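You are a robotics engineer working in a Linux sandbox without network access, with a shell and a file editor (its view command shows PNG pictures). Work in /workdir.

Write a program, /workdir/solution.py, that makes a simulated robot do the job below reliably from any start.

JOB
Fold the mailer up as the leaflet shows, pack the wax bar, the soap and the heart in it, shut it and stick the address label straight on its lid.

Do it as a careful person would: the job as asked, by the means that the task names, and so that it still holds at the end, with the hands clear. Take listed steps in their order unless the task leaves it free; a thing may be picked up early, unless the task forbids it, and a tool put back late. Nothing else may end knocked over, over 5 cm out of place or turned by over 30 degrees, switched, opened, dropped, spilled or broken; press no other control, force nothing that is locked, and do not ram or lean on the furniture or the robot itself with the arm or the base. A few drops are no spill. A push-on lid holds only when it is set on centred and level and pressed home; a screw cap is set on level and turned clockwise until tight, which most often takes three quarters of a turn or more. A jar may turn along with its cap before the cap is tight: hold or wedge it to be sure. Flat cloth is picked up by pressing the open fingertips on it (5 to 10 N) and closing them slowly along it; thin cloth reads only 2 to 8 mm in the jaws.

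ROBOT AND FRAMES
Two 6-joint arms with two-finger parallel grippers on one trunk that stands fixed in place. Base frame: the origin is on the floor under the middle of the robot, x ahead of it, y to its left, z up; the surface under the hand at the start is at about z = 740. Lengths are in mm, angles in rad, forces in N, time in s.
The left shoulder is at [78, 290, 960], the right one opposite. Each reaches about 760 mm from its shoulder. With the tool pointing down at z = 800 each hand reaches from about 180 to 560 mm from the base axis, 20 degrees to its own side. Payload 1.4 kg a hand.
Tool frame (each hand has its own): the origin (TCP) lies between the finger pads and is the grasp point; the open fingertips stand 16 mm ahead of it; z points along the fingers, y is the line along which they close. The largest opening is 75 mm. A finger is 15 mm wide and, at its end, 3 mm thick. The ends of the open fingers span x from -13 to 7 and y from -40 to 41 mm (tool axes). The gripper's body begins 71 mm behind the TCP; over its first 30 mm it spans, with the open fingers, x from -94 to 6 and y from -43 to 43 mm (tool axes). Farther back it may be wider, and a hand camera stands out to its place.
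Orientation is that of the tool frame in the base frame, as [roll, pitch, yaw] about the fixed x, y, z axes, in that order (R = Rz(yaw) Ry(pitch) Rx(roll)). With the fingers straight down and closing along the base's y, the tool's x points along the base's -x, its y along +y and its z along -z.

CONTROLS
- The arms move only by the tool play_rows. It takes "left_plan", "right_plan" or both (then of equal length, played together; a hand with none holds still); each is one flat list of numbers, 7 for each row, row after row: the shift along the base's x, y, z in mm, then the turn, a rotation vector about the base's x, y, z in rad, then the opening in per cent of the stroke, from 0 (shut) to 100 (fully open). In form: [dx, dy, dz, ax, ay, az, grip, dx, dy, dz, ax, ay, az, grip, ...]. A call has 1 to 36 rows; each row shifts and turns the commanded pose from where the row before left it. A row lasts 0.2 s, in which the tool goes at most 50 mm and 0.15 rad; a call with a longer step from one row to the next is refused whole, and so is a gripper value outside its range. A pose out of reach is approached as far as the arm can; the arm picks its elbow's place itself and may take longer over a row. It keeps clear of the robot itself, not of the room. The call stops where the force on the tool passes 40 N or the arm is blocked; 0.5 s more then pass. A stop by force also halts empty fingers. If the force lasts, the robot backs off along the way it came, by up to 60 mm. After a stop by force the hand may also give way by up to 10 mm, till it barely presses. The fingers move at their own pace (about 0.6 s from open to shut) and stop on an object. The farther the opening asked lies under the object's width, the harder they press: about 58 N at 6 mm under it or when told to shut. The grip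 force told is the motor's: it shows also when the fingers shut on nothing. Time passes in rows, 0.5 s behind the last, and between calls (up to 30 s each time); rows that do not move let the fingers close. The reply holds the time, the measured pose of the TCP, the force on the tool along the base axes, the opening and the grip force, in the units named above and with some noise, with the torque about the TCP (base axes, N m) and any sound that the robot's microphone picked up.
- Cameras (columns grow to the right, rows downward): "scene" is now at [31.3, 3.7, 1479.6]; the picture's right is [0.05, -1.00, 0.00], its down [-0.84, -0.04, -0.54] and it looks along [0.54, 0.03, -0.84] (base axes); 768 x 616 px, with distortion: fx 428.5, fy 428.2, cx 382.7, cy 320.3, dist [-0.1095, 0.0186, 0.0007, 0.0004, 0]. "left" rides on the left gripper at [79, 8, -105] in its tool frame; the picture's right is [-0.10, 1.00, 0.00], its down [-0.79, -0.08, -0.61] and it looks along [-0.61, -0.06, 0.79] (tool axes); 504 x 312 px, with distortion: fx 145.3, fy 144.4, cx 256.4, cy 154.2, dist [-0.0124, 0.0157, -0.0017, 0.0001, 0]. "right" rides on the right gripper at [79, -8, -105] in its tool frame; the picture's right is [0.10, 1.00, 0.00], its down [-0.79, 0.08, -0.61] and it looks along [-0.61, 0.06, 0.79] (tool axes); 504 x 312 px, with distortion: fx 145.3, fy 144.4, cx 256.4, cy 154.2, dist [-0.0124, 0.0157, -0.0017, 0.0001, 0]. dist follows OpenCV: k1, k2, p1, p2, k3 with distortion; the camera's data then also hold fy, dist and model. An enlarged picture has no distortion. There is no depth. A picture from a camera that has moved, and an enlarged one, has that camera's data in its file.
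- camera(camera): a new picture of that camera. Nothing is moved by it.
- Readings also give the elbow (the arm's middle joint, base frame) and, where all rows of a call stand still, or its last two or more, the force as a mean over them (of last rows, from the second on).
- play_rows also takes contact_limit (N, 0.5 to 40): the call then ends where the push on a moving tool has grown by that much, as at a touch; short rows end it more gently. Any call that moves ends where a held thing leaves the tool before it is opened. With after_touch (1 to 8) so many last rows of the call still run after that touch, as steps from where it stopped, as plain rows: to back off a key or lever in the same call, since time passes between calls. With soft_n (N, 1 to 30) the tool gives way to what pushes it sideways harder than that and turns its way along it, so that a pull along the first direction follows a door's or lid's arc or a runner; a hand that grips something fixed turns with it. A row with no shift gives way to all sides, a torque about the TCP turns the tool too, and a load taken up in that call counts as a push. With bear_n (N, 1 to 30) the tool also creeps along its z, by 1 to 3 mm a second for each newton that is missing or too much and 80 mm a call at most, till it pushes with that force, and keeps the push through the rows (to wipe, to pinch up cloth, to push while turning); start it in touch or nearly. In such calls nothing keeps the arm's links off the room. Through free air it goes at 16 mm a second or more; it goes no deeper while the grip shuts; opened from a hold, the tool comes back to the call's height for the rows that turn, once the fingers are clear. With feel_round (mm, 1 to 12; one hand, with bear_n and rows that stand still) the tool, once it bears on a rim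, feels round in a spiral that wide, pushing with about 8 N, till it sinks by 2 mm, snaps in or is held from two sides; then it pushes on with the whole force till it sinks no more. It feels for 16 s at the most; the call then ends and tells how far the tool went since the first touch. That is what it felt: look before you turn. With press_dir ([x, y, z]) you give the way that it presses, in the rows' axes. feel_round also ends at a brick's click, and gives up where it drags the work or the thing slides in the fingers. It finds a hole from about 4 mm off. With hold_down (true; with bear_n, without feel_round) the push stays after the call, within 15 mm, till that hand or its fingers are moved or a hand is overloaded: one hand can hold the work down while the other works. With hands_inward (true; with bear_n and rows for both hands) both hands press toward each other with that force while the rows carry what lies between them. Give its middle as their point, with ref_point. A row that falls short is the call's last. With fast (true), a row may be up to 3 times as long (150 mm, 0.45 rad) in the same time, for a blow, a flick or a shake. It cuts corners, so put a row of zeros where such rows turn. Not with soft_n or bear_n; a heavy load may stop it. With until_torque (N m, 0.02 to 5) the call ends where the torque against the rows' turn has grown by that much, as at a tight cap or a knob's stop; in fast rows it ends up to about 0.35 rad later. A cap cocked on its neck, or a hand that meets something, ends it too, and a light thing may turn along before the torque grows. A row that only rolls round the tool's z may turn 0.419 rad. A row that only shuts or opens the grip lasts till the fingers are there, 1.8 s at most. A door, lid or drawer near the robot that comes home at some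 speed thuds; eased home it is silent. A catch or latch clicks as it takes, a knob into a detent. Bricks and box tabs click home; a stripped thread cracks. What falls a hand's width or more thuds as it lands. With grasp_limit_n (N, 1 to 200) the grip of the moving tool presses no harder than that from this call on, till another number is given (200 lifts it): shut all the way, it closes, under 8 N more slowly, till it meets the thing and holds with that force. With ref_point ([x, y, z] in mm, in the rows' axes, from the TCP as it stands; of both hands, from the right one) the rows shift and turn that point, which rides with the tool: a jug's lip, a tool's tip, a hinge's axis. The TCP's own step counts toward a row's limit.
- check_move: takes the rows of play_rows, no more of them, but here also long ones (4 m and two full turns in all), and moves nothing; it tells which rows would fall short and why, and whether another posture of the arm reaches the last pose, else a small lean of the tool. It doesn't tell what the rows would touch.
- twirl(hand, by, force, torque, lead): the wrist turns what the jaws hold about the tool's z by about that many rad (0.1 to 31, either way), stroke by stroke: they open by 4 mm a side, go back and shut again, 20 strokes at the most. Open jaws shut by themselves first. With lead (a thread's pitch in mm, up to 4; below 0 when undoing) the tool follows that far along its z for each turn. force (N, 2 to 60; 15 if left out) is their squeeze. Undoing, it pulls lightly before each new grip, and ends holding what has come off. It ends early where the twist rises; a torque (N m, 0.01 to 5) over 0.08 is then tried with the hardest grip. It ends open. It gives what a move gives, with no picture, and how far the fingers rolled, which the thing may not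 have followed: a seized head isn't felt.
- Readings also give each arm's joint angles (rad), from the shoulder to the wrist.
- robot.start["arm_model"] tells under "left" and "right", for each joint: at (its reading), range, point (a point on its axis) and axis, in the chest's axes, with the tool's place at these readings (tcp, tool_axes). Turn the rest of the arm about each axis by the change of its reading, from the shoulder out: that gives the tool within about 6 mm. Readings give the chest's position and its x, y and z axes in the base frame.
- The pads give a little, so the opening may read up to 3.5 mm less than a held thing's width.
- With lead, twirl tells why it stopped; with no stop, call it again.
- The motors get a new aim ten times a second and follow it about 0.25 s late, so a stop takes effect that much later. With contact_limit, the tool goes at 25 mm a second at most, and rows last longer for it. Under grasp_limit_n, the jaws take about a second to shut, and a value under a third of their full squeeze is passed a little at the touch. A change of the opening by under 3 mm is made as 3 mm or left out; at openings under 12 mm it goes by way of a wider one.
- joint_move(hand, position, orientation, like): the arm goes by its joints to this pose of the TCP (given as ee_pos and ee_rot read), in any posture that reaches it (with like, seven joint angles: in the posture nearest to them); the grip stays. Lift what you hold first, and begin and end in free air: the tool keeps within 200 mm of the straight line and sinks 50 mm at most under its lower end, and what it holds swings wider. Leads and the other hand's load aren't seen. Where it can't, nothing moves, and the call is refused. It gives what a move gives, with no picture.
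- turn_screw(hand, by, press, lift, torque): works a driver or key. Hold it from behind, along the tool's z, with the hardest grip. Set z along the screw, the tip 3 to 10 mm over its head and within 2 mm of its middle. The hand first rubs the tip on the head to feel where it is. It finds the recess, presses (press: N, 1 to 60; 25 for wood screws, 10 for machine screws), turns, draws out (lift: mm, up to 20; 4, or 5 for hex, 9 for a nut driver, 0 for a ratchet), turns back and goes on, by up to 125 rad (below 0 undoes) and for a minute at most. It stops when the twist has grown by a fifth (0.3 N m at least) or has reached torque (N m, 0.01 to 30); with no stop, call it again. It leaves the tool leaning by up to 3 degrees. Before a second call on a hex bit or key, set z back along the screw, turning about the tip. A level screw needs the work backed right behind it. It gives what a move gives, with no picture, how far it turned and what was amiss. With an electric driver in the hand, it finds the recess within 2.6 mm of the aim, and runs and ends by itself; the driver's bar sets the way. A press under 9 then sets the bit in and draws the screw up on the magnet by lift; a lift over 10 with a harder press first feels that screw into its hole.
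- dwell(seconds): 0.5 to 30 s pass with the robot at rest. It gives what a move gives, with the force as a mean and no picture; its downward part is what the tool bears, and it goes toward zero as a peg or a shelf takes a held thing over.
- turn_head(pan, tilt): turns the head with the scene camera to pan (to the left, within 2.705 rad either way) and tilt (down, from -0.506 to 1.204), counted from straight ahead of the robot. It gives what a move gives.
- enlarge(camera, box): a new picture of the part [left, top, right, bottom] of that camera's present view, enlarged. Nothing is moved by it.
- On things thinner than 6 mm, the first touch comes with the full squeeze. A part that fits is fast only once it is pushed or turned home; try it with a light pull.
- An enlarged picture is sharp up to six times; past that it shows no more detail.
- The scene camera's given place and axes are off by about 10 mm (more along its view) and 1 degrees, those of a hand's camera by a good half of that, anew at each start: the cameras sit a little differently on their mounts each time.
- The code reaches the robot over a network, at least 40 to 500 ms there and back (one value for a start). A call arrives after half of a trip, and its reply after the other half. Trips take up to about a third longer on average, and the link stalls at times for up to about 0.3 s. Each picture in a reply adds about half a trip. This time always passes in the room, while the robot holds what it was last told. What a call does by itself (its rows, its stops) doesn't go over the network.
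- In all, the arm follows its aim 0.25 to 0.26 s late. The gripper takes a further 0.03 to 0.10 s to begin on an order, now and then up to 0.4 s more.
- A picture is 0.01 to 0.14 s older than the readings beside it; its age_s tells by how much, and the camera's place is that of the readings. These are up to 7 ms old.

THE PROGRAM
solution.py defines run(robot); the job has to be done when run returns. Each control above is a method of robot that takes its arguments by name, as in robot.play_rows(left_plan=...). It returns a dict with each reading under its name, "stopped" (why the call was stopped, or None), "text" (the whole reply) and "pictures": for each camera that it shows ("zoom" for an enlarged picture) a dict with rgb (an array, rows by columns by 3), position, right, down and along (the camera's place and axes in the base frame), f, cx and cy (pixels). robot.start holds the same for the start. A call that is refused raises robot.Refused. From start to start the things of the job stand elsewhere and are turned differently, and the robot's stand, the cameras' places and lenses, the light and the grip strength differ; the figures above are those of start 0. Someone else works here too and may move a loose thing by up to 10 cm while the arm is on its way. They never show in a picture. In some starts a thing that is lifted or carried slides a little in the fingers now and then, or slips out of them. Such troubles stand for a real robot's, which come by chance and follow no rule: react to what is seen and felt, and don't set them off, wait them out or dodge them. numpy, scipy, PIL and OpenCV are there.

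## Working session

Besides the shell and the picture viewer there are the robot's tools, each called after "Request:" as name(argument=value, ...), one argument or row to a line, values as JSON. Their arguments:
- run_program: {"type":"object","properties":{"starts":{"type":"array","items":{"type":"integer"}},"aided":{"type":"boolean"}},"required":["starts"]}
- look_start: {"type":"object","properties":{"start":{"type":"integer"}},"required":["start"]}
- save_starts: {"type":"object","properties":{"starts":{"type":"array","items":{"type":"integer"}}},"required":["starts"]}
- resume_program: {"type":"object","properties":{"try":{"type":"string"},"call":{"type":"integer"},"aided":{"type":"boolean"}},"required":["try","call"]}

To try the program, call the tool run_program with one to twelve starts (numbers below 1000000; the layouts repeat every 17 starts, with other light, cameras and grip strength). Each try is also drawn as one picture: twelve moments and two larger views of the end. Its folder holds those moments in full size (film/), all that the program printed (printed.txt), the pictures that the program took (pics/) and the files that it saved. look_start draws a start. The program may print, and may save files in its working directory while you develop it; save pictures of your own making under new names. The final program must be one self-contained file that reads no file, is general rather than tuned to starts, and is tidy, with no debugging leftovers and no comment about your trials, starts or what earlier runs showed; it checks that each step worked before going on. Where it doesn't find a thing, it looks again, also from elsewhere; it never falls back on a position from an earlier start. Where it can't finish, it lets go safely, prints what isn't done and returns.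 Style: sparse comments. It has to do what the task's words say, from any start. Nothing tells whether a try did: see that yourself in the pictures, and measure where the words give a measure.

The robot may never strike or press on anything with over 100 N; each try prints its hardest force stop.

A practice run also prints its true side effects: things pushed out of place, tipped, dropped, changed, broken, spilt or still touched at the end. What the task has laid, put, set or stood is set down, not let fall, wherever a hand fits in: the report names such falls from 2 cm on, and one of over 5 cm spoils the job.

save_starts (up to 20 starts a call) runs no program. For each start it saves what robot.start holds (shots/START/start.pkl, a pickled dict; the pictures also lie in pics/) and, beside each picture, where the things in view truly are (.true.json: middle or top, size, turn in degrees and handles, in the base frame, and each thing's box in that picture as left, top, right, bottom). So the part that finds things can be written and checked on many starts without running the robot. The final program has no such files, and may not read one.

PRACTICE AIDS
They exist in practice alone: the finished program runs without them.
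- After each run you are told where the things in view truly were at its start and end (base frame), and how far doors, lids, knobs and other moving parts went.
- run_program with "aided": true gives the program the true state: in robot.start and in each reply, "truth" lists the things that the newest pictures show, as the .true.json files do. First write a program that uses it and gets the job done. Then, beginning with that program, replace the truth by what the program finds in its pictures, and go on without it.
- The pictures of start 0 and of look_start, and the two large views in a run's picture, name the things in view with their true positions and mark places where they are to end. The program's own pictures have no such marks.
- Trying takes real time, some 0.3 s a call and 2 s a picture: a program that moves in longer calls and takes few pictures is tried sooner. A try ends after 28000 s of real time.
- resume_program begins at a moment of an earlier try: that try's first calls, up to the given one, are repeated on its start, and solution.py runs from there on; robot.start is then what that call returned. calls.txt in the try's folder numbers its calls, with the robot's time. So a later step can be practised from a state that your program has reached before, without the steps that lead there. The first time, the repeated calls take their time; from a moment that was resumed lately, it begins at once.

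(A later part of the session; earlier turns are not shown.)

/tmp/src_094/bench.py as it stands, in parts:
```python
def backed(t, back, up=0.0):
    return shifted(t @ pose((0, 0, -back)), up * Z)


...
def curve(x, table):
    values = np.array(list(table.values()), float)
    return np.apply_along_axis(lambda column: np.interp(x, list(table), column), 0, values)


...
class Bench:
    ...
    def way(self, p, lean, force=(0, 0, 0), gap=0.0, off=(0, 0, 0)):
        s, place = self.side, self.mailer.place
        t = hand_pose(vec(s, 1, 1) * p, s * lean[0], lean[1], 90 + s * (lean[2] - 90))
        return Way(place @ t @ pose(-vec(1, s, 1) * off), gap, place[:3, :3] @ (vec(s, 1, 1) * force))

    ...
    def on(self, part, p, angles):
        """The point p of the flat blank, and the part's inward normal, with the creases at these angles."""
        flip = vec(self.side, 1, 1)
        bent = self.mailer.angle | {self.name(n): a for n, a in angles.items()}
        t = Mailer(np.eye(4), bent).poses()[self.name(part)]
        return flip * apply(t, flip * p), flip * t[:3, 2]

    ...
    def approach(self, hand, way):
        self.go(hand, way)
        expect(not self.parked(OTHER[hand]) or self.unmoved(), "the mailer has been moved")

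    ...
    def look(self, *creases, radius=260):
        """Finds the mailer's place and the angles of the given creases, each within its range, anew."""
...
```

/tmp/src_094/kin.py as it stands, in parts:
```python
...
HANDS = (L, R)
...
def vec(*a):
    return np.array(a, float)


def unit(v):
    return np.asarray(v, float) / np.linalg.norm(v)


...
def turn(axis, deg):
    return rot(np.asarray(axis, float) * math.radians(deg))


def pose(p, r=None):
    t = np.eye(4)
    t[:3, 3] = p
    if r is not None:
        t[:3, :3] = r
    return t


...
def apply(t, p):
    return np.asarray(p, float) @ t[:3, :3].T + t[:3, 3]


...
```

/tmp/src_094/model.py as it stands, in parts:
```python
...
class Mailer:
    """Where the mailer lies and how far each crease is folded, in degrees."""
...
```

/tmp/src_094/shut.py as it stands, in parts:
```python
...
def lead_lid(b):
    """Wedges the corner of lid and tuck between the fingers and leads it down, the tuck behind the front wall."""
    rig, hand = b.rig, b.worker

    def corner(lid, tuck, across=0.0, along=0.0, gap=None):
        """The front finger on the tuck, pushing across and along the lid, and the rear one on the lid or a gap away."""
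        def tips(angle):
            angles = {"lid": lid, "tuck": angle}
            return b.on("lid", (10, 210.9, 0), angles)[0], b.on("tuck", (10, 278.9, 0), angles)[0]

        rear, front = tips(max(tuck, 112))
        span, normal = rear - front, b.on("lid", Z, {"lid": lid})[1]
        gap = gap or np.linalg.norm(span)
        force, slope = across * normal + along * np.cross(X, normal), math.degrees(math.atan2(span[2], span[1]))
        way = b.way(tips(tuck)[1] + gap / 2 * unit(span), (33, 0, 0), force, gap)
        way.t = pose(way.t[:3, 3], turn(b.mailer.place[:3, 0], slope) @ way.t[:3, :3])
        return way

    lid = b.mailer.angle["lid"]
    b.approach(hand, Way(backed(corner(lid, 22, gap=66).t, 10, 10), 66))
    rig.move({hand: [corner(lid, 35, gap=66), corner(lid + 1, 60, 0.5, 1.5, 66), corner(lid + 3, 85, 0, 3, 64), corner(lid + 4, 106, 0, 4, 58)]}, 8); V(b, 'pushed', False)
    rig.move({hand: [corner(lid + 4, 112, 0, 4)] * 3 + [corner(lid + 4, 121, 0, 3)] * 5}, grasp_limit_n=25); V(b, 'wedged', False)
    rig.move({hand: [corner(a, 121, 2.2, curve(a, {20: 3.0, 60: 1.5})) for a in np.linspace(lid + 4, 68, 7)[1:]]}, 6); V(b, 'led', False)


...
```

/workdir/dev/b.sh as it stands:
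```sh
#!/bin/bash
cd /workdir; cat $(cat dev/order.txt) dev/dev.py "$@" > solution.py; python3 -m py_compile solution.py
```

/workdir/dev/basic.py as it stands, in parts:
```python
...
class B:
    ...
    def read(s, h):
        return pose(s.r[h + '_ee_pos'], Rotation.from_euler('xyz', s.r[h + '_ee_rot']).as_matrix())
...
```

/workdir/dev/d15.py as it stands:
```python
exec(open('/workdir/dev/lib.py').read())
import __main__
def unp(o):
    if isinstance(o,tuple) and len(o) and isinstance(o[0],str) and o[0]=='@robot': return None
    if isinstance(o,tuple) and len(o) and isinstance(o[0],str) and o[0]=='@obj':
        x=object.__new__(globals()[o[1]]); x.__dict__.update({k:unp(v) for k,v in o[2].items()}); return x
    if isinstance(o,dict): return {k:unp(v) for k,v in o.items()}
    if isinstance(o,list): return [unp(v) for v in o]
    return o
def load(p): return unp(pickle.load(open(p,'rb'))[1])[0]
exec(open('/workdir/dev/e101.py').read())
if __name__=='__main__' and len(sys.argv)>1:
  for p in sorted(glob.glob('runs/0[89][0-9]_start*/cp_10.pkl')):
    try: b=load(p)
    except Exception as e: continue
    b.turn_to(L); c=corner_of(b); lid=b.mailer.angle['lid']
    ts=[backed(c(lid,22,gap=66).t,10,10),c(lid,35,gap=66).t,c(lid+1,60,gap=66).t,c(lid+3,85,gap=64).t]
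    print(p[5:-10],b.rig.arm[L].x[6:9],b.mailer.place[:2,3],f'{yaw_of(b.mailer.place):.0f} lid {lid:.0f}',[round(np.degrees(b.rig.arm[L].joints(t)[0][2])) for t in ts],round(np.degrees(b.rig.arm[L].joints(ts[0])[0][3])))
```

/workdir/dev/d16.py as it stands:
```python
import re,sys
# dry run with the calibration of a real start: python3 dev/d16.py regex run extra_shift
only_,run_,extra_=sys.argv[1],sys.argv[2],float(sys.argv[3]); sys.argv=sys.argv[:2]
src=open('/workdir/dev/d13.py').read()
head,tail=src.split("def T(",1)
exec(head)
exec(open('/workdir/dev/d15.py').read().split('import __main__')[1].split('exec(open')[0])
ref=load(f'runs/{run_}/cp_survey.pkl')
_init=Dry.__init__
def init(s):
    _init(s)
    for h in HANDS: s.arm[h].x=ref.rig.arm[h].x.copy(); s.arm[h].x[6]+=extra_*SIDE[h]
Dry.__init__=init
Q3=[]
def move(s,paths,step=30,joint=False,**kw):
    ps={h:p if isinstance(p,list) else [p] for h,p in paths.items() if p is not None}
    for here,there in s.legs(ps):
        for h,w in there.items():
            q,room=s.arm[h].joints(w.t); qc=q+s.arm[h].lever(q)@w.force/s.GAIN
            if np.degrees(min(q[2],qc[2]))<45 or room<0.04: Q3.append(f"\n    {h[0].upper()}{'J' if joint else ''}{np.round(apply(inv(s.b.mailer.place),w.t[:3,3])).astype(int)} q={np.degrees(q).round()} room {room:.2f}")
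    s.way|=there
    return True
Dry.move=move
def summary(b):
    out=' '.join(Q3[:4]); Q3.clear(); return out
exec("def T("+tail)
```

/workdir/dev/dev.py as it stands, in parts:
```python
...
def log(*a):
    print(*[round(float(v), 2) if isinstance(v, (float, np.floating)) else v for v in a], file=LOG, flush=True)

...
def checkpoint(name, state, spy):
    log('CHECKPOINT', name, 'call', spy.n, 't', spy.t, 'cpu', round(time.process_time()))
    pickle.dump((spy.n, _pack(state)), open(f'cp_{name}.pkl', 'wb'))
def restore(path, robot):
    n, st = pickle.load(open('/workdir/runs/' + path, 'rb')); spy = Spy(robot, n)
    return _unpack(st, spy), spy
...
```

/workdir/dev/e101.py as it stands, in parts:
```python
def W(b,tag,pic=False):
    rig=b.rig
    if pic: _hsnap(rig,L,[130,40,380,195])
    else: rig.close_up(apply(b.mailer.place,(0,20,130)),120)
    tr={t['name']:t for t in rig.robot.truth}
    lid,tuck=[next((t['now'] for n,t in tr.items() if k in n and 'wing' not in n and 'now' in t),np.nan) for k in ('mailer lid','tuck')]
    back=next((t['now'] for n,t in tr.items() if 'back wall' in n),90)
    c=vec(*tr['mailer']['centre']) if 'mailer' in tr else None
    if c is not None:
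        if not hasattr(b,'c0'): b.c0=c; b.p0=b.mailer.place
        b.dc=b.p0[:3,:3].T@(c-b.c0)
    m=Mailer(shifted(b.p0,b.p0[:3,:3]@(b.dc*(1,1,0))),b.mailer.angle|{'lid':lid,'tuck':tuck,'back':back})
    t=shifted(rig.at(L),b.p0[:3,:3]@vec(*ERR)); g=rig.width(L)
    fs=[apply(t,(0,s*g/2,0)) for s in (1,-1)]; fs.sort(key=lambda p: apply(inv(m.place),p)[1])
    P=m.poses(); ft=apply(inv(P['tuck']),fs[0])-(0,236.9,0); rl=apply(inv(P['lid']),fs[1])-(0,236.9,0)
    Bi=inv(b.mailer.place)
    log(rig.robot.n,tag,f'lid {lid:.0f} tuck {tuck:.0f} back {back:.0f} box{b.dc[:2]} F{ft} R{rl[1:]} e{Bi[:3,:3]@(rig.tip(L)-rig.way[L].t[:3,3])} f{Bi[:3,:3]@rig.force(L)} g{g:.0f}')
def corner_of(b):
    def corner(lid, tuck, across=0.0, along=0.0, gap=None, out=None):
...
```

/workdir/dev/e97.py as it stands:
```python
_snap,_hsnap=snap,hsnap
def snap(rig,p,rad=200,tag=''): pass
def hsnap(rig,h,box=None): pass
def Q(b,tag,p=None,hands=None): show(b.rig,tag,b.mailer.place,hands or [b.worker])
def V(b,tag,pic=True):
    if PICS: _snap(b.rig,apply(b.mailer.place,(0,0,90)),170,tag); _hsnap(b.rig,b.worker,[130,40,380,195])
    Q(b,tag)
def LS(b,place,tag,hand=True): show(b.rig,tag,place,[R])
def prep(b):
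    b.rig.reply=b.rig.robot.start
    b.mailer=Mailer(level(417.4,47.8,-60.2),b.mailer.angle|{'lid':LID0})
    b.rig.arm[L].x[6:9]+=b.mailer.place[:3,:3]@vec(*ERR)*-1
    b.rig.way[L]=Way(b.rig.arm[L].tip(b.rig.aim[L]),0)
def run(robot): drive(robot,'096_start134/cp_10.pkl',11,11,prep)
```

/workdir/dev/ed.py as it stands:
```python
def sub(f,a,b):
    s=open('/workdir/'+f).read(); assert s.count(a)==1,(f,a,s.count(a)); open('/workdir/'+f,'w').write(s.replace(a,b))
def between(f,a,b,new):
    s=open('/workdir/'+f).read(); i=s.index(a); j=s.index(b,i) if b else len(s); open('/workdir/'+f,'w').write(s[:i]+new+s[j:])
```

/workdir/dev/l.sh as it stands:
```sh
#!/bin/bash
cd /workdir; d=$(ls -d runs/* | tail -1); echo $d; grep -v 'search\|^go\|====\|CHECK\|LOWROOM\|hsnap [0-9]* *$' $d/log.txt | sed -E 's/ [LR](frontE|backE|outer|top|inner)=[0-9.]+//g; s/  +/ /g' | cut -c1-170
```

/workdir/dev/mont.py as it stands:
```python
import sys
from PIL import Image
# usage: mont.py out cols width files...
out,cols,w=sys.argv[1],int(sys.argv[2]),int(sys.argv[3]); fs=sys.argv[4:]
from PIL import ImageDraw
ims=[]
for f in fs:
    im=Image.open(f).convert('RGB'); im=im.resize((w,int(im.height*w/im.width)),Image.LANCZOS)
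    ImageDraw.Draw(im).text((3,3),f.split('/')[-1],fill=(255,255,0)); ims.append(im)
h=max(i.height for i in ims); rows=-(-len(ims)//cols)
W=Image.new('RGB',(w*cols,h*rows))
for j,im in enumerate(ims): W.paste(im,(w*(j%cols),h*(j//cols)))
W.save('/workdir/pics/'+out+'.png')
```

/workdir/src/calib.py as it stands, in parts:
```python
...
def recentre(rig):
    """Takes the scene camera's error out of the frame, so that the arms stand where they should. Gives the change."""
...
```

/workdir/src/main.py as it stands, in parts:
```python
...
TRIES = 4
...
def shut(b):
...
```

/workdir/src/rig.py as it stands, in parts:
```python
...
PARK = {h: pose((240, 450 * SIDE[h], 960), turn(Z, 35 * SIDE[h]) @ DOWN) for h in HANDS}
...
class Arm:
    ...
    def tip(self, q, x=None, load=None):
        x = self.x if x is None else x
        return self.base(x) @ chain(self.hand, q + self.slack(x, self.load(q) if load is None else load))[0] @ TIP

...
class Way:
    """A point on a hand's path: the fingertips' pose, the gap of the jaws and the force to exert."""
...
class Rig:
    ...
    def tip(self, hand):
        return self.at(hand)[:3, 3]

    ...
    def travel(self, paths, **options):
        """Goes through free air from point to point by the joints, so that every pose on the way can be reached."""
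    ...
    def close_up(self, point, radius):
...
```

```bash
cd /workdir
python3 - <<'EOF'
exec(open('dev/ed.py').read())
sub('src/shut.py','''backed(corner(lid, 22, gap=66).t, 10, 10), 66''','''backed(corner(lid, 22, gap=66).t, 10), 66''')
EOF
cat > dev/e103.py <<'EOF'
def old_lead(b):
    rig, hand = b.rig, b.worker; corner=corner_of(b)
    lid = b.mailer.angle["lid"]
    b.approach(hand, Way(backed(corner(lid, 22, gap=66).t, 10, 10), 66))
    rig.move({hand: [corner(lid, 35, gap=66), corner(lid + 1, 60, 0.5, 1.5, 66), corner(lid + 3, 85, 0, 3, 64), corner(lid + 4, 106, 0, 4, 58)]}, 8)
    rig.move({hand: [corner(lid + 4, 112, 0, 4)] * 3 + [corner(lid + 4, 121, 0, 3)] * 5}, grasp_limit_n=25)
    rig.move({hand: [corner(a, 121, 2.2, curve(a, {20: 3.0, 60: 1.5})) for a in np.linspace(lid + 4, 68, 7)[1:]]}, 6)
def mend(b):
    global ERR
    b.rig.arm[L].x[6:9]+=b.mailer.place[:3,:3]@vec(*ERR); ERR=(0,0,0)
    b.rig.way[L]=Way(b.rig.arm[L].tip(b.rig.aim[L]),0)
    b.mailer=Mailer(recentre(b.rig)@b.mailer.place,b.mailer.angle); b.rig.travel({h: Way(PARK[h], 0) for h in HANDS})
EOF
cat > /tmp/o.py <<'EOF'
PICS=False; LID0=-0.6; ERR=(0,6,0); TRIES=1
def run(robot):
    global lead_lid
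    lead_lid=old_lead
    (b,),robot=restore('096_start134/cp_10.pkl',robot); b.tries=0; prep(b)
    try: shut(b)
    except Failed as e: log('failed',e)
    mend(b); b.look(); W(b,'state',False); _snap(b.rig,apply(b.mailer.place,(0,0,60)),170,'state')
    checkpoint('half',[b],robot)
EOF
dev/b.sh dev/e97.py dev/e101.py dev/e103.py /tmp/o.py
```

```text
(no output)
```

Request:
resume_program(
  try="095_start134",
  call=496,
  aided=true,
)

```text
start 134: the program ran to its end; ended at 1225 s after 19 calls; force stops 0; side effects: none; picture: runs/103_start134/film.png
truly, at the start (base frame, mm): mailer middle [478.0, -89.0, 741.0], turned -35.0 degrees; wax bar middle [375.0, 274.0, 748.0], turned 34.0 degrees; mailer inside top [481.0, -86.0, 743.0], turned -35.0 degrees; soap middle [558.0, 378.0, 748.0], turned 45.0 degrees; heart middle [648.0, 253.0, 748.0], turned 164.0 degrees; address label middle [412.0, -371.0, 815.0], turned -126.0 degrees; mailer left front ear middle [328.0, -92.0, 741.0], turned to -0.0 degrees (shut 90.0, open 0.0); mailer left wall top middle [344.0, 6.0, 741.0], turned to -0.0 degrees (shut 90.0, open 0.0); mailer left inner wall middle [316.0, 26.0, 741.0], turned to 0.0 degrees (shut 90.0, open 0.0); mailer left outer wall middle [372.0, -14.0, 741.0], turned to 0.0 degrees (shut 90.0, open 0.0); mailer front wall middle [426.0, -163.0, 741.0], turned to 0.0 degrees (shut 90.0, open 0.0); mailer left back ear middle [431.0, 54.0, 741.0], turned to 0.0 degrees (shut 90.0, open 0.0); mailer left lid wing middle [492.0, 122.0, 741.0], turned to 0.0 degrees (shut 90.0, open 0.0); mailer back wall middle [531.0, -15.0, 741.0], turned to -0.0 degrees (shut 90.0, open 0.0); mailer right front ear middle [526.0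, -232.0, 741.0], turned to -0.0 degrees (shut 90.0, open 0.0); mailer right outer wall middle [584.0, -164.0, 741.0], turned to 0.0 degrees (shut 90.0, open 0.0)
truly, at the end (base frame, mm): mailer middle [476.0, 55.0, 741.0], turned -72.0 degrees; wax bar middle [464.0, 101.0, 751.0], turned 18.0 degrees; mailer inside top [480.0, 56.0, 743.0], turned -72.0 degrees; soap middle [493.0, -2.0, 751.0], turned 19.0 degrees; heart middle [489.0, 57.0, 751.0], turned 105.0 degrees; address label middle [412.0, -371.0, 815.0], turned -126.0 degrees; label feeder middle [446.0, -394.0, 777.0], turned -126.0 degrees; mailer left lid wing middle [449.0, 138.0, 827.0], turned to 88.0 degrees (shut 90.0, open 0.0); mailer left wall top middle [448.0, 145.0, 804.0], turned to 90.7 degrees (shut 90.0, open 0.0); mailer left front ear middle [416.0, 135.0, 772.0], turned to 89.5 degrees (shut 90.0, open 0.0); mailer left outer wall middle [447.0, 148.0, 773.0], turned to 89.6 degrees (shut 90.0, open 0.0); mailer left inner wall middle [449.0, 142.0, 773.0], turned to 88.6 degrees (shut 90.0, open 0.0)
truly, parts that move: mailer left front ear turns from 90 (shut) to 0 (open) degrees: -0 at the start, -0 to 89.5 on the way, 89.5 at the end; mailer left wall top turns from 90 (shut) to 0 (open) degrees: -0 at the start, -0 to 90.8 on the way, 90.7 at the end; mailer left inner wall turns from 90 (shut) to 0 (open) degrees: 0 at the start, 0 to 88.6 on the way, 88.6 at the end; mailer left outer wall turns from 90 (shut) to 0 (open) degrees: 0 at the start, 0 to 89.6 on the way, 89.6 at the end; mailer front wall turns from 90 (shut) to 0 (open) degrees: 0 at the start, 0 to 89.8 on the way, 89.8 at the end; mailer left back ear turns from 90 (shut) to 0 (open) degrees: 0 at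 the start, 0 to 0 on the way, 0 at the end; mailer left lid wing turns from 90 (shut) to 0 (open) degrees: 0 at the start, 0 to 88.8 on the way, 88 at the end; mailer back wall turns from 90 (shut) to 0 (open) degrees: -0 at the start, -0 to 91.2 on the way, 91.2 at the end
```

```bash
cd /workdir; dev/l.sh; d=$(ls -d runs/* | tail -1); grep CHECK $d/log.txt; python3 dev/mont.py a 3 630 $(ls $d/s*.jpg | tail -3)
```

```text
runs/103_start134
look 0.65 [417.5 48.0 -60.3] front=88.7 back=89.5 lid=-0.6 tuck=48.0 Lwing=88.5 Rwing=90.4 tuck flap=48 Llid wing=88 Rlid wing=87 back=89 @=(418, 34, 741, -63, 0)
503 swung L[-15.4 -41.7 75.5] e[ -7.1 -4.9 -10.5] f[ 0.6 -0.4 -0.1] g40.3
504 down L[-18.8 -57.5 38.9] e[-11.3 -5.9 -14.7] f[ 0.5 0.1 -0.3] g62.0
505 f L[-34.2 -68.3 21.8] e[-26.7 -16.7 -31.8] f[0.4 0.1 0.3] g62.0
506 f L[-44.1 -72.5 12.5] e[-36.6 -20.9 -41.1] f[ 0.3 -0.3 -3.1] g61.7
508 off L[-50.5 -74.7 89.7] e[-1.6 3.7 -1.3] f[ 0.6 -0.1 0.5] g62.0
look 0.37 [471.9 69.9 -69.8] front=88.7 back=89.5 lid=90.5 tuck=89.0 Lwing=88.5 Rwing=90.4 @=(476, 55, 741, -72, 0)
lid 51.7
failed the lid doesn't stay shut
look 0.46 [477.1 50.7 -72.7] front=88.7 back=89.5 lid=51.7 tuck=62.0 Lwing=88.5 Rwing=90.4 
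515 state lid nan tuck nan back 90 box[0. 0.] F[nan nan nan] R[nan nan] e[-3.1 3. -2. ] f[0. 0.3 0.4] g0
516 snap 4 state 
CHECKPOINT half call 516 t 1221.8 cpu 6
```

View /workdir/pics/a.png

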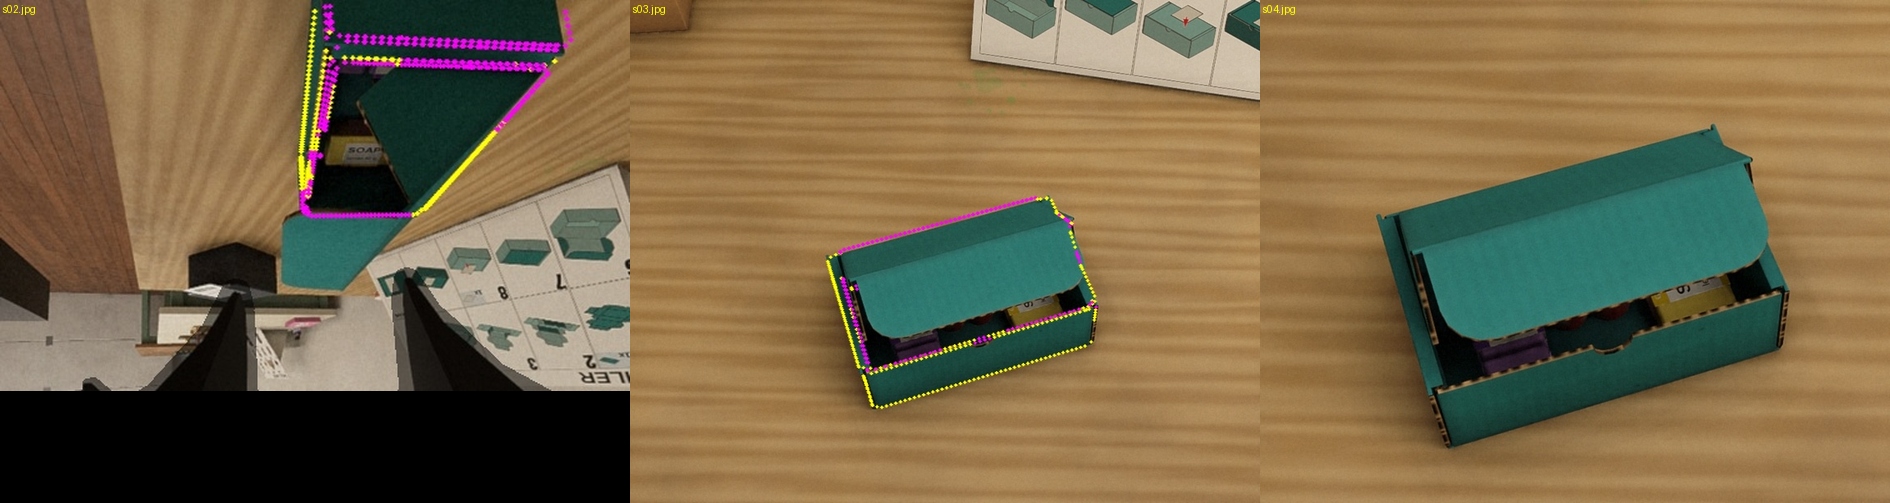

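```bash
cd /workdir; cat >> dev/e103.py <<'EOF'
def new_lead(b):
    rig, hand, start = b.rig, b.worker, b.mailer.angle["lid"]
    least, spare, share = curve(start, {10: (112, 1, 1), 45: (50, 0, SHARE)})

    def corner(lid, tuck, across=0.0, along=0.0, play=0.0):
        def tips(angle):
            angles = {"lid": lid, "tuck": angle}
            return b.on("lid", (10, 210.9, 0), angles)[0], b.on("tuck", (10, 278.9, 0), angles)[0]

        rear, front = tips(max(tuck, least))
        span, normal = rear - front, b.on("lid", Z, {"lid": lid})[1]
        gap = np.linalg.norm(span) + play * spare
        force, slope = share * (across * normal + along * np.cross(X, normal)), math.degrees(math.atan2(span[2], span[1]))
        way = b.way(tips(tuck)[1] + gap / 2 * unit(span), (33, 0, 0), force, gap)
        way.t = pose(way.t[:3, 3], turn(b.mailer.place[:3, 0], slope) @ way.t[:3, :3])
        return way

    lid = start
    b.approach(hand, Way(backed(corner(lid, 22, play=22).t, 10), 66)); W(b,'pre',1)
    for dl,t,ac,al,pl in ((0,35,0,0,22),(1,60,.5,1.5,22),(3,85,0,3,20),(4,106,0,4,14)):
        rig.move({hand: corner(lid+dl,t,ac,al,pl)}, 8); W(b,f'p{t}',1)
    rig.move({hand: [corner(lid + 4, 112, 0, 4)] * 3 + [corner(lid + 4, 121, 0, 3)] * 5}, grasp_limit_n=25); W(b, 'wedged',1)
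    rig.move({hand: [corner(a, 121, 2.2, curve(a, {20: 3.0, 60: 1.5})) for a in np.linspace(lid + 4, 68, 7)[1:]]}, 6); W(b, 'led',1)
def run(robot):
    global lead_lid
    lead_lid=old_lead
    (b,),robot=restore('096_start134/cp_10.pkl',robot); b.tries=0; prep(b)
    try: shut(b)
    except Failed as e: log('failed',e)
    mend(b); b.look(); lead_lid=new_lead; b.tries=1
    try: shut(b)
    except Failed as e: log('failed',e)
EOF
python3 - <<'EOF'
exec(open('dev/ed.py').read())
sub('dev/e101.py','''    if pic: _hsnap(rig,L,[130,40,380,195])
    else: rig.close_up(apply(b.mailer.place,(0,20,130)),120)
    tr={t['name']:t for t in rig.robot.truth}''','''    rig.close_up(apply(b.mailer.place,(0,20,130)),120)
    tr={t['name']:t for t in rig.robot.truth}
    if pic: _hsnap(rig,L,[130,40,380,195]); tr|={t['name']:t for t in rig.robot.truth}''')
EOF
echo "PICS=False; LID0=-0.6; ERR=(0,6,0); TRIES=1; SHARE=0.5" > /tmp/o.py
dev/b.sh dev/e97.py dev/e101.py dev/e103.py /tmp/o.py
cat > dev/h.sh <<'EOF'
#!/bin/bash
cd /workdir; P=$(ls -d runs/* | tail -1); python3 dev/mont.py a 4 470 $(grep -o 'hsnap [0-9]*' $P/log.txt | awk -v p=$P '{printf "%s/s%02d.jpg ",p,$2}') $(ls $P/s*.jpg | tail -1)
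EOF
chmod +x dev/h.sh
```

```text
(no output)
```

Request:
resume_program(
  try="095_start134",
  call=496,
  aided=true,
)

```text
start 134: the program ran to its end; ended at 1273 s after 49 calls; force stops 0; side effects: none; picture: runs/104_start134/film.png
truly, at the start (base frame, mm): mailer middle [478.0, -89.0, 741.0], turned -35.0 degrees; wax bar middle [375.0, 274.0, 748.0], turned 34.0 degrees; mailer inside top [481.0, -86.0, 743.0], turned -35.0 degrees; soap middle [558.0, 378.0, 748.0], turned 45.0 degrees; heart middle [648.0, 253.0, 748.0], turned 164.0 degrees; address label middle [412.0, -371.0, 815.0], turned -126.0 degrees; mailer left front ear middle [328.0, -92.0, 741.0], turned to -0.0 degrees (shut 90.0, open 0.0); mailer left wall top middle [344.0, 6.0, 741.0], turned to -0.0 degrees (shut 90.0, open 0.0); mailer left inner wall middle [316.0, 26.0, 741.0], turned to 0.0 degrees (shut 90.0, open 0.0); mailer left outer wall middle [372.0, -14.0, 741.0], turned to 0.0 degrees (shut 90.0, open 0.0); mailer front wall middle [426.0, -163.0, 741.0], turned to 0.0 degrees (shut 90.0, open 0.0); mailer left back ear middle [431.0, 54.0, 741.0], turned to 0.0 degrees (shut 90.0, open 0.0); mailer left lid wing middle [492.0, 122.0, 741.0], turned to 0.0 degrees (shut 90.0, open 0.0); mailer back wall middle [531.0, -15.0, 741.0], turned to -0.0 degrees (shut 90.0, open 0.0); mailer right front ear middle [526.0, -232.0, 741.0], turned to -0.0 degrees (shut 90.0, open 0.0); mailer right outer wall middle [584.0, -164.0, 741.0], turned to 0.0 degrees (shut 90.0, open 0.0)
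truly, at the end (base frame, mm): mailer middle [527.0, 80.0, 741.0], turned -83.0 degrees; wax bar middle [516.0, 129.0, 751.0], turned 8.0 degrees; mailer inside top [531.0, 80.0, 743.0], turned -83.0 degrees; soap middle [531.0, 20.0, 751.0], turned 9.0 degrees; heart middle [534.0, 81.0, 751.0], turned 96.0 degrees; address label middle [412.0, -371.0, 815.0], turned -126.0 degrees; label feeder middle [446.0, -394.0, 777.0], turned -126.0 degrees; mailer left lid wing middle [519.0, 168.0, 834.0], turned to 87.9 degrees (shut 90.0, open 0.0); mailer left wall top middle [514.0, 174.0, 804.0], turned to 90.7 degrees (shut 90.0, open 0.0); mailer left outer wall middle [514.0, 178.0, 773.0], turned to 89.6 degrees (shut 90.0, open 0.0); mailer left inner wall middle [515.0, 171.0, 773.0], turned to 88.6 degrees (shut 90.0, open 0.0)
truly, parts that move: mailer left front ear turns from 90 (shut) to 0 (open) degrees: -0 at the start, -0 to 89.5 on the way, 89.5 at the end; mailer left wall top turns from 90 (shut) to 0 (open) degrees: -0 at the start, -0 to 90.8 on the way, 90.7 at the end; mailer left inner wall turns from 90 (shut) to 0 (open) degrees: 0 at the start, 0 to 88.6 on the way, 88.6 at the end; mailer left outer wall turns from 90 (shut) to 0 (open) degrees: 0 at the start, 0 to 89.6 on the way, 89.6 at the end; mailer front wall turns from 90 (shut) to 0 (open) degrees: 0 at the start, 0 to 89.8 on the way, 89.8 at the end; mailer left back ear turns from 90 (shut) to 0 (open) degrees: 0 at the start, 0 to 0 on the way, 0 at the end; mailer left lid wing turns from 90 (shut) to 0 (open) degrees: 0 at the start, 0 to 88.9 on the way, 87.9 at the end; mailer back wall turns from 90 (shut) to 0 (open) degrees: -0 at the start, -0 to 91.2 on the way, 90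 at the end
```

```bash
cd /workdir; dev/l.sh | grep -v hsnap | tail -22; dev/h.sh
```

```text
506 f L[-43.2 -72.3 12.4] e[-35.7 -20.7 -41.2] f[ 0.1 -0.4 -2.8] g62.3
508 off L[-49. -75.8 88.6] e[-1.2 3.2 -2.2] f[ 0.3 -0.4 1.1] g62.3
look 0.37 [468.7 73.7 -68.1] front=88.7 back=89.5 lid=90.5 tuck=89.0 Lwing=88.5 Rwing=90.4 @=(473, 58, 741, -71, 0)
lid 54.83
failed the lid doesn't stay shut
look 0.43 [472.5 53.6 -69.7] front=88.7 back=89.5 lid=54.8 tuck=62.0 Lwing=88.5 Rwing=90.4 
look 0.5 [474.3 54.7 -70.7] front=88.7 back=89.5 lid=54.8 tuck=62.0 Lwing=88.5 Rwing=90.4 lid=49 front=90
518 pre lid 49 tuck 49 back 91 box[0. 0.] F[-17.6 41.3 -16. ] R[-13.8 -17.5] e[-2.1 1.5 -2.1] f[0.7 0. 0.2] g66
521 p35 lid 51 tuck 49 back 91 box[0. 0.] F[-14.8 41.8 -4. ] R[-21.7 -5. ] e[-4.7 0.7 -1.6] f[ 1.3 0.2 -0.5] g63
524 p60 lid 60 tuck 53 back 91 box[-0.2 2.2] F[-13.6 34.8 -3.5] R[-26.9 -5.2] e[-3.7 -0.7 -2.6] f[ 0.9 1.1 -0.9] g60
527 p85 lid 67 tuck 56 back 91 box[ 2.1 17.3] F[-15.6 31.1 -2.1] R[-18.4 -11.4] e[-3.6 4.7 -1.7] f[ 0.6 1. -0.2] g53
530 p106 lid 71 tuck 56 back 91 box[ 2.7 33.1] F[-17.1 30.7 -1.8] R[ -4.9 -11.7] e[-4.6 6. -1.9] f[-0.2 -0.4 0.9] g44
533 wedged lid 72 tuck 56 back 91 box[ 3.6 41.3] F[-18.4 30.7 -1.7] R[ 4.3 -10.1] e[-4.8 3.6 -2.8] f[ 0. -0.4 0.8] g38
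536 led lid 79 tuck 56 back 90 box[ 3.6 41.3] F[-18.1 39.2 -0.4] R[ 9.8 -3. ] e[-4.4 0.6 -7. ] f[-0. -1.2 0.7] g38
537 swung L[-15.3 -43.7 74.4] e[ -7. -6.9 -11.6] f[ 0.4 -0.4 -0.2] g41.2
538 down L[-19.3 -58.6 37. ] e[-11.8 -7. -16.7] f[ 0.2 -0.5 0.4] g62.0
539 f L[-33.6 -73.3 18.2] e[-26.1 -21.8 -35.4] f[ 0.2 -0.4 0.9] g62.0
540 f L[-39.5 -76.5 12.5] e[-32. -24.9 -41.1] f[-0.2 -1.1 -3.4] g61.7
542 off L[-47.5 -78.8 88.3] e[-3.1 3.7 -2.9] f[ 0.7 -0.3 1.2] g62.0
look 0.52 [527.3 75.7 -83.2] front=88.7 back=89.5 lid=90.5 tuck=89.0 Lwing=88.5 Rwing=90.4 @=(527, 80, 741, -83, 0)
lid 42.3
failed the lid doesn't stay shut
```

View /workdir/pics/a.png

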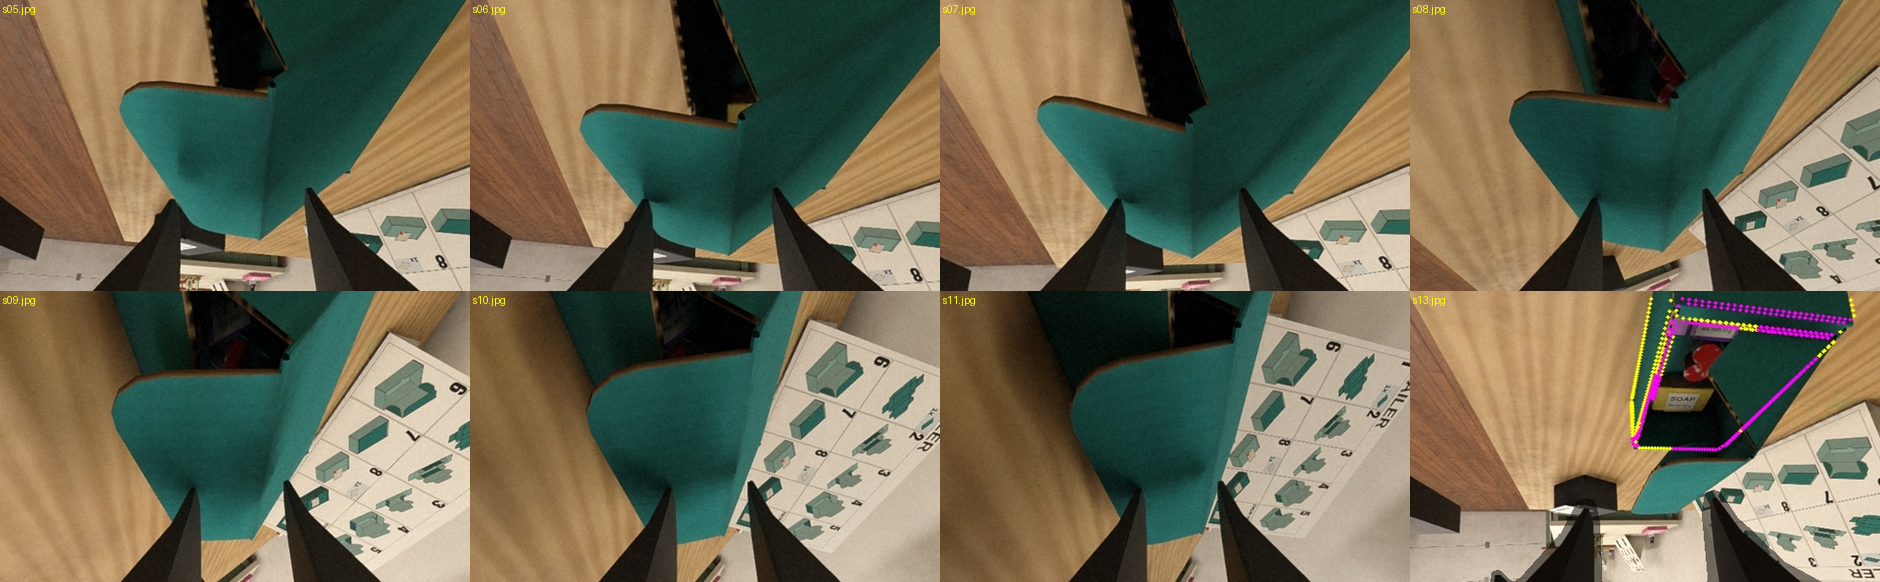

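```bash
cd /workdir
python3 dev/d13.py 'pack' 2>&1 | tail -3 | cut -c1-250; python3 dev/tidy.py && python3 -m py_compile solution.py && diff /tmp/solution_095.py solution.py; cp solution.py /tmp/solution_105.py; rm -rf /tmp/src_105; cp -r src /tmp/src_105
```

```text
pack 7 : L:right wing -2
pack 8 : L:tuck -18, L:lid -6
pack 9 : L:tuck -18
undefined set()
2231 lines; 0 over 120; 0 over 130; 0 over 140
275a276
> FOOT = {h: pose((60, 300 * SIDE[h], 919)) for h in HANDS}
323,324c324
<         foot = pose((60, 300 * SIDE[self.hand], 919))
<         return foot @ nudge(np.concatenate([x[6:9], x[9:12] * DEG])) @ inv(foot)
---
>         return FOOT[self.hand] @ nudge(np.concatenate([x[6:9], x[9:12] * DEG])) @ inv(FOOT[self.hand])
913a914,926
> def recentre(rig):
>     """Takes the scene camera's error out of the frame, so that the arms stand where they should. Gives the change."""
>     x, y, yaw = np.mean([(*arm.x[6:8], arm.x[11] - SIDE[h] * arm.x[0]) for h, arm in rig.arm.items()], 0)
>     change = pose((60, 0, 0)) @ inv(level(60 + x, y, yaw, 0))
>     for hand, arm in rig.arm.items():
>         base = inv(FOOT[hand]) @ change @ arm.base(arm.x) @ FOOT[hand]
>         arm.x[6:9], arm.x[9:12] = base[:3, 3], rotvec(base[:3, :3]) / DEG
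>         rig.way[hand] = Way(change @ rig.way[hand].t, 0)
>     rig.scene.pose = change @ rig.scene.pose
>     rig.scene_fix = inv(rig.scene.given) @ rig.scene.pose
>     return change
> 
> 
1519c1532
<     b.approach(hand, Way(backed(corner(lid, 22, gap=66).t, 10, 10), 66))
---
>     b.approach(hand, Way(backed(corner(lid, 22, gap=66).t, 10), 66))
2006,2011c2019,2020
<     shift = -np.append(np.mean([arm.x[6:8] for arm in rig.arm.values()], 0), 0)
<     for hand, arm in rig.arm.items():
<         arm.x[6:9] += shift
<         rig.way[hand] = Way(shifted(rig.way[hand].t, shift), 0)
<     rig.scene.pose = shifted(rig.scene.pose, shift)
<     rig.scene_fix = inv(rig.scene.given) @ rig.scene.pose
---
>     blank = recentre(rig) @ blank
>     rig.travel({h: Way(PARK[h], 0) for h in HANDS})
2013c2022
<     return Bench(rig, Mailer(shifted(blank, shift)), edge, find_left_edge(rig.scene, edge))
---
>     return Bench(rig, Mailer(blank), edge, find_left_edge(rig.scene, edge))
```

```bash
cd /workdir; cat > /tmp/o.py <<'EOF'
PICS=False; LID0=-0.6; ERR=(0,4,0); TRIES=1
def V(b,tag,pic=True): W(b,tag)
def run(robot):
    (b,),robot=restore('096_start134/cp_10.pkl',robot); b.tries=0; prep(b)
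    keep_=ERR; mend(b); globals()['ERR']=keep_
    b.rig.arm[L].x[6:9]-=b.mailer.place[:3,:3]@vec(*ERR); b.rig.way[L]=Way(b.rig.arm[L].tip(b.rig.aim[L]),0)
    b.mailer=b.mailer; globals()['PACKING']=b.mailer.place
    try: shut(b)
    except Failed as e: log('failed',e)
EOF
dev/b.sh dev/e97.py dev/e101.py dev/e103.py /tmp/o.py
```

```text
(no output)
```

Request:
resume_program(
  try="095_start134",
  call=496,
  aided=true,
)

```text
start 134: the program ran to its end; ended at 1226 s after 22 calls; force stops 0; side effects: none; picture: runs/105_start134/film.png
truly, at the start (base frame, mm): mailer middle [478.0, -89.0, 741.0], turned -35.0 degrees; wax bar middle [375.0, 274.0, 748.0], turned 34.0 degrees; mailer inside top [481.0, -86.0, 743.0], turned -35.0 degrees; soap middle [558.0, 378.0, 748.0], turned 45.0 degrees; heart middle [648.0, 253.0, 748.0], turned 164.0 degrees; address label middle [412.0, -371.0, 815.0], turned -126.0 degrees; mailer left front ear middle [328.0, -92.0, 741.0], turned to -0.0 degrees (shut 90.0, open 0.0); mailer left wall top middle [344.0, 6.0, 741.0], turned to -0.0 degrees (shut 90.0, open 0.0); mailer left inner wall middle [316.0, 26.0, 741.0], turned to 0.0 degrees (shut 90.0, open 0.0); mailer left outer wall middle [372.0, -14.0, 741.0], turned to 0.0 degrees (shut 90.0, open 0.0); mailer front wall middle [426.0, -163.0, 741.0], turned to 0.0 degrees (shut 90.0, open 0.0); mailer left back ear middle [431.0, 54.0, 741.0], turned to 0.0 degrees (shut 90.0, open 0.0); mailer left lid wing middle [492.0, 122.0, 741.0], turned to 0.0 degrees (shut 90.0, open 0.0); mailer back wall middle [531.0, -15.0, 741.0], turned to -0.0 degrees (shut 90.0, open 0.0); mailer right front ear middle [526.0, -232.0, 741.0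], turned to -0.0 degrees (shut 90.0, open 0.0); mailer right outer wall middle [584.0, -164.0, 741.0], turned to 0.0 degrees (shut 90.0, open 0.0)
truly, at the end (base frame, mm): mailer middle [446.0, 42.0, 741.0], turned -64.0 degrees; wax bar middle [427.0, 87.0, 751.0], turned 26.0 degrees; mailer inside top [450.0, 44.0, 743.0], turned -64.0 degrees; soap middle [471.0, -10.0, 751.0], turned 28.0 degrees; heart middle [459.0, 47.0, 751.0], turned 113.0 degrees; address label middle [412.0, -371.0, 815.0], turned -126.0 degrees; label feeder middle [446.0, -394.0, 777.0], turned -126.0 degrees; mailer left wall top middle [404.0, 128.0, 804.0], turned to 90.7 degrees (shut 90.0, open 0.0); mailer left lid wing middle [405.0, 120.0, 818.0], turned to 88.2 degrees (shut 90.0, open 0.0); mailer left outer wall middle [403.0, 131.0, 773.0], turned to 89.6 degrees (shut 90.0, open 0.0); mailer left front ear middle [376.0, 114.0, 771.0], turned to 89.5 degrees (shut 90.0, open 0.0)
truly, parts that move: mailer left front ear turns from 90 (shut) to 0 (open) degrees: -0 at the start, -0 to 89.5 on the way, 89.5 at the end; mailer left wall top turns from 90 (shut) to 0 (open) degrees: -0 at the start, -0 to 90.8 on the way, 90.7 at the end; mailer left inner wall turns from 90 (shut) to 0 (open) degrees: 0 at the start, 0 to 88.6 on the way, 88.6 at the end; mailer left outer wall turns from 90 (shut) to 0 (open) degrees: 0 at the start, 0 to 89.6 on the way, 89.6 at the end; mailer front wall turns from 90 (shut) to 0 (open) degrees: 0 at the start, 0 to 91.2 on the way, 90.9 at the end; mailer left back ear turns from 90 (shut) to 0 (open) degrees: 0 at the start, 0 to 0 on the way, 0 at the end; mailer left lid wing turns from 90 (shut) to 0 (open) degrees: 0 at the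 start, 0 to 88.9 on the way, 88.2 at the end; mailer back wall turns from 90 (shut) to 0 (open) degrees: -0 at the start, -0 to 91.2 on the way, 91.2 at the end
```

```bash
cd /workdir; dev/l.sh | grep -v hsnap | tail -22; sed -n '/^def hold_front/,/^def /p;/^def seat_side/,/^def /p' src/fold.py
```

```text
runs/105_start134
look 0.65 [419.4 30.3 -63.2] front=88.7 back=89.5 lid=-0.6 tuck=48.0 Lwing=88.5 Rwing=90.4 tuck flap=48 Llid wing=88 Rlid wing=87 back=89 @=(418, 34, 741, -63, 0)
502 pushed lid 23 tuck 102 back 91 box[0. 0.] F[-15.2 12.5 -7. ] R[-34. -27.4] e[ -5. -22.8 -1.2] f[ 0.1 3.4 -4.6] g58
504 wedged lid 23 tuck 106 back 91 box[ 5.5 17.4] F[-22.1 22.5 -3.1] R[-22. -7.3] e[ -6.5 -13.4 1. ] f[ 1.7 2.4 -5.3] g38
506 led lid 77 tuck 82 back 91 box[ 6. 29.5] F[-20.5 31.7 -1.6] R[-6.1 -2.7] e[-3.9 -0.8 -8.9] f[ 0.3 0.2 -0.1] g38
508 swung lid 79 tuck 60 back 91 box[ 6. 29.5] F[-16.6 27.6 -12.6] R[-7.8 -4.1] e[-3.7 -3.1 -6. ] f[ 0.4 -0.6 -1.2] g41
510 down lid 87 tuck 48 back 91 box[ 5.6 28.6] F[-18.5 46.1 -13.8] R[-12.9 -3.5] e[-7.8 4. 6.2] f[ 2.6 1.9 -8.5] g62
511 f L[-15.4 -46.7 59.9] e[-8. 4.8 6.3] f[ 2.4 1.4 -12.3] g62.6
512 f L[-15.9 -44.7 60.5] e[-8.4 6.9 6.8] f[ 2.1 0.8 -18.2] g62.9
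514 off L[-25.5 -49.6 137.2] e[-3.2 4. 0.3] f[ 0.8 -0.3 -0.1] g62.3
look 0.22 [447.2 37.8 -64.1] front=88.7 back=89.5 lid=90.5 tuck=89.0 Lwing=88.5 Rwing=90.4 @=(446, 42, 741, -64, 0)
look 0.57 [446.4 37.1 -64.2] front=88.7 back=89.5 lid=90.5 tuck=89.0 Lwing=88.5 Rwing=90.4 
lid 59.53
failed the lid doesn't stay shut
def hold_front(b, x, lean):
    """Pinches the front wall with the hand that doesn't work on this side, and stands the wall up."""
    rig, hand, angle = b.rig, b.holder, b.mailer.angle["front"]
    grab = b.push("front", {}, (x, -96, CARD / 2), (lean, 0, 180), gap=36)
    grab.t = pose(grab.t[:3, 3], about(b.mailer.crease("front"), angle - 90)[:3, :3] @ grab.t[:3, :3])
    b.approach(hand, Way(backed(grab.t, 25, 35), 36))
    rig.move({hand: grab}, 12)
    rig.grip(hand, 0, grasp_limit_n=GRIP)
    expect(rig.width(hand) > 1, "the front wall is not in the fingers")
    if angle < 86:
        rig.move({hand: about(b.mailer.crease("front"), 87 - angle) @ grab.t})
        b.mailer.angle["front"] = 87


def push_ear(b, ear, p, behind, leans):
def seat_side(b):
    """Presses the side wall's top home, at other places too as long as the tabs haven't clicked."""
    rig, hand = b.rig, b.worker

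    def at(x, z):
        return b.way((x, -22, z), (-2, -18, 0))

    b.approach(hand, at(93, 90))
    for x in (93, 90, 95):
        rig.move({hand: [Way(), at(x, 74)]}, 8)
        rig.settle(hand, at(x, 74).t[:3, 3])
        rig.move({hand: [Way(shifted(rig.way[hand].t, -9 * Z), force=-f * Z) for f in (0, 5)]}, 6); Q(b, 'on')
        for force in (12, 19):
            rig.move({hand: Way(force=-force * Z)}); Q(b, 'f%d' % force)
        if rig.clicked:
            break
    b.leave(hand); Q(b, 'off')
```

```bash
cd /workdir
cat > dev/e106.py <<'EOF'
PICS=False; LID0=-0.6; TRIES=1
def V(b,tag,pic=True):
    if tag in ('down',): W(b,tag)
def Q(*a,**k): pass
def lead_lid(b):
    rig, hand = b.rig, b.worker; corner=corner_of(b)
    lid = b.mailer.angle["lid"]
    b.approach(hand, Way(backed(corner(lid, 22, gap=66,out=PATH[0][5]).t, 10), 66))
    rig.move({hand: [corner(lid+dl,t,ac,al,g,o) for dl,t,ac,al,g,o in PATH]}, STEP); W(b,'pushed')
    lid+=PATH[-1][0]
    rig.move({hand: [corner(lid, 112, 0, 4)] * 3 + [corner(lid, 121, 0, 3)] * 5}, grasp_limit_n=25); W(b,'wedged')
    rig.move({hand: [corner(a, 121, 2.2, curve(a, {20: 3.0, 60: 1.5})) for a in np.linspace(lid, 68, 7)[1:]]}, 6); W(b,'led')
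def run(robot):
    (b,),robot=restore('096_start134/cp_10.pkl',robot); b.tries=0; prep(b)
    keep_=ERR; mend(b); globals()['ERR']=keep_
    b.rig.arm[L].x[6:9]-=b.mailer.place[:3,:3]@vec(*ERR); b.rig.way[L]=Way(b.rig.arm[L].tip(b.rig.aim[L]),0)
    globals()['PACKING']=b.mailer.place
    try: shut(b)
    except Failed as e: log('failed',e)
EOF
cat > dev/t.sh <<'EOF'
#!/bin/bash
cd /workdir; echo "$1" > /tmp/o.py; dev/b.sh dev/e97.py dev/e101.py dev/e103.py dev/e106.py /tmp/o.py
EOF
chmod +x dev/t.sh
dev/t.sh "ERR=(0,4,0); STEP=4; PATH=[(0,35,0,0,66,47),(5,60,.5,1.2,66,46),(7,85,0,2.6,62,44),(8,106,0,3.5,54,42)]"
```

```text
(no output)
```

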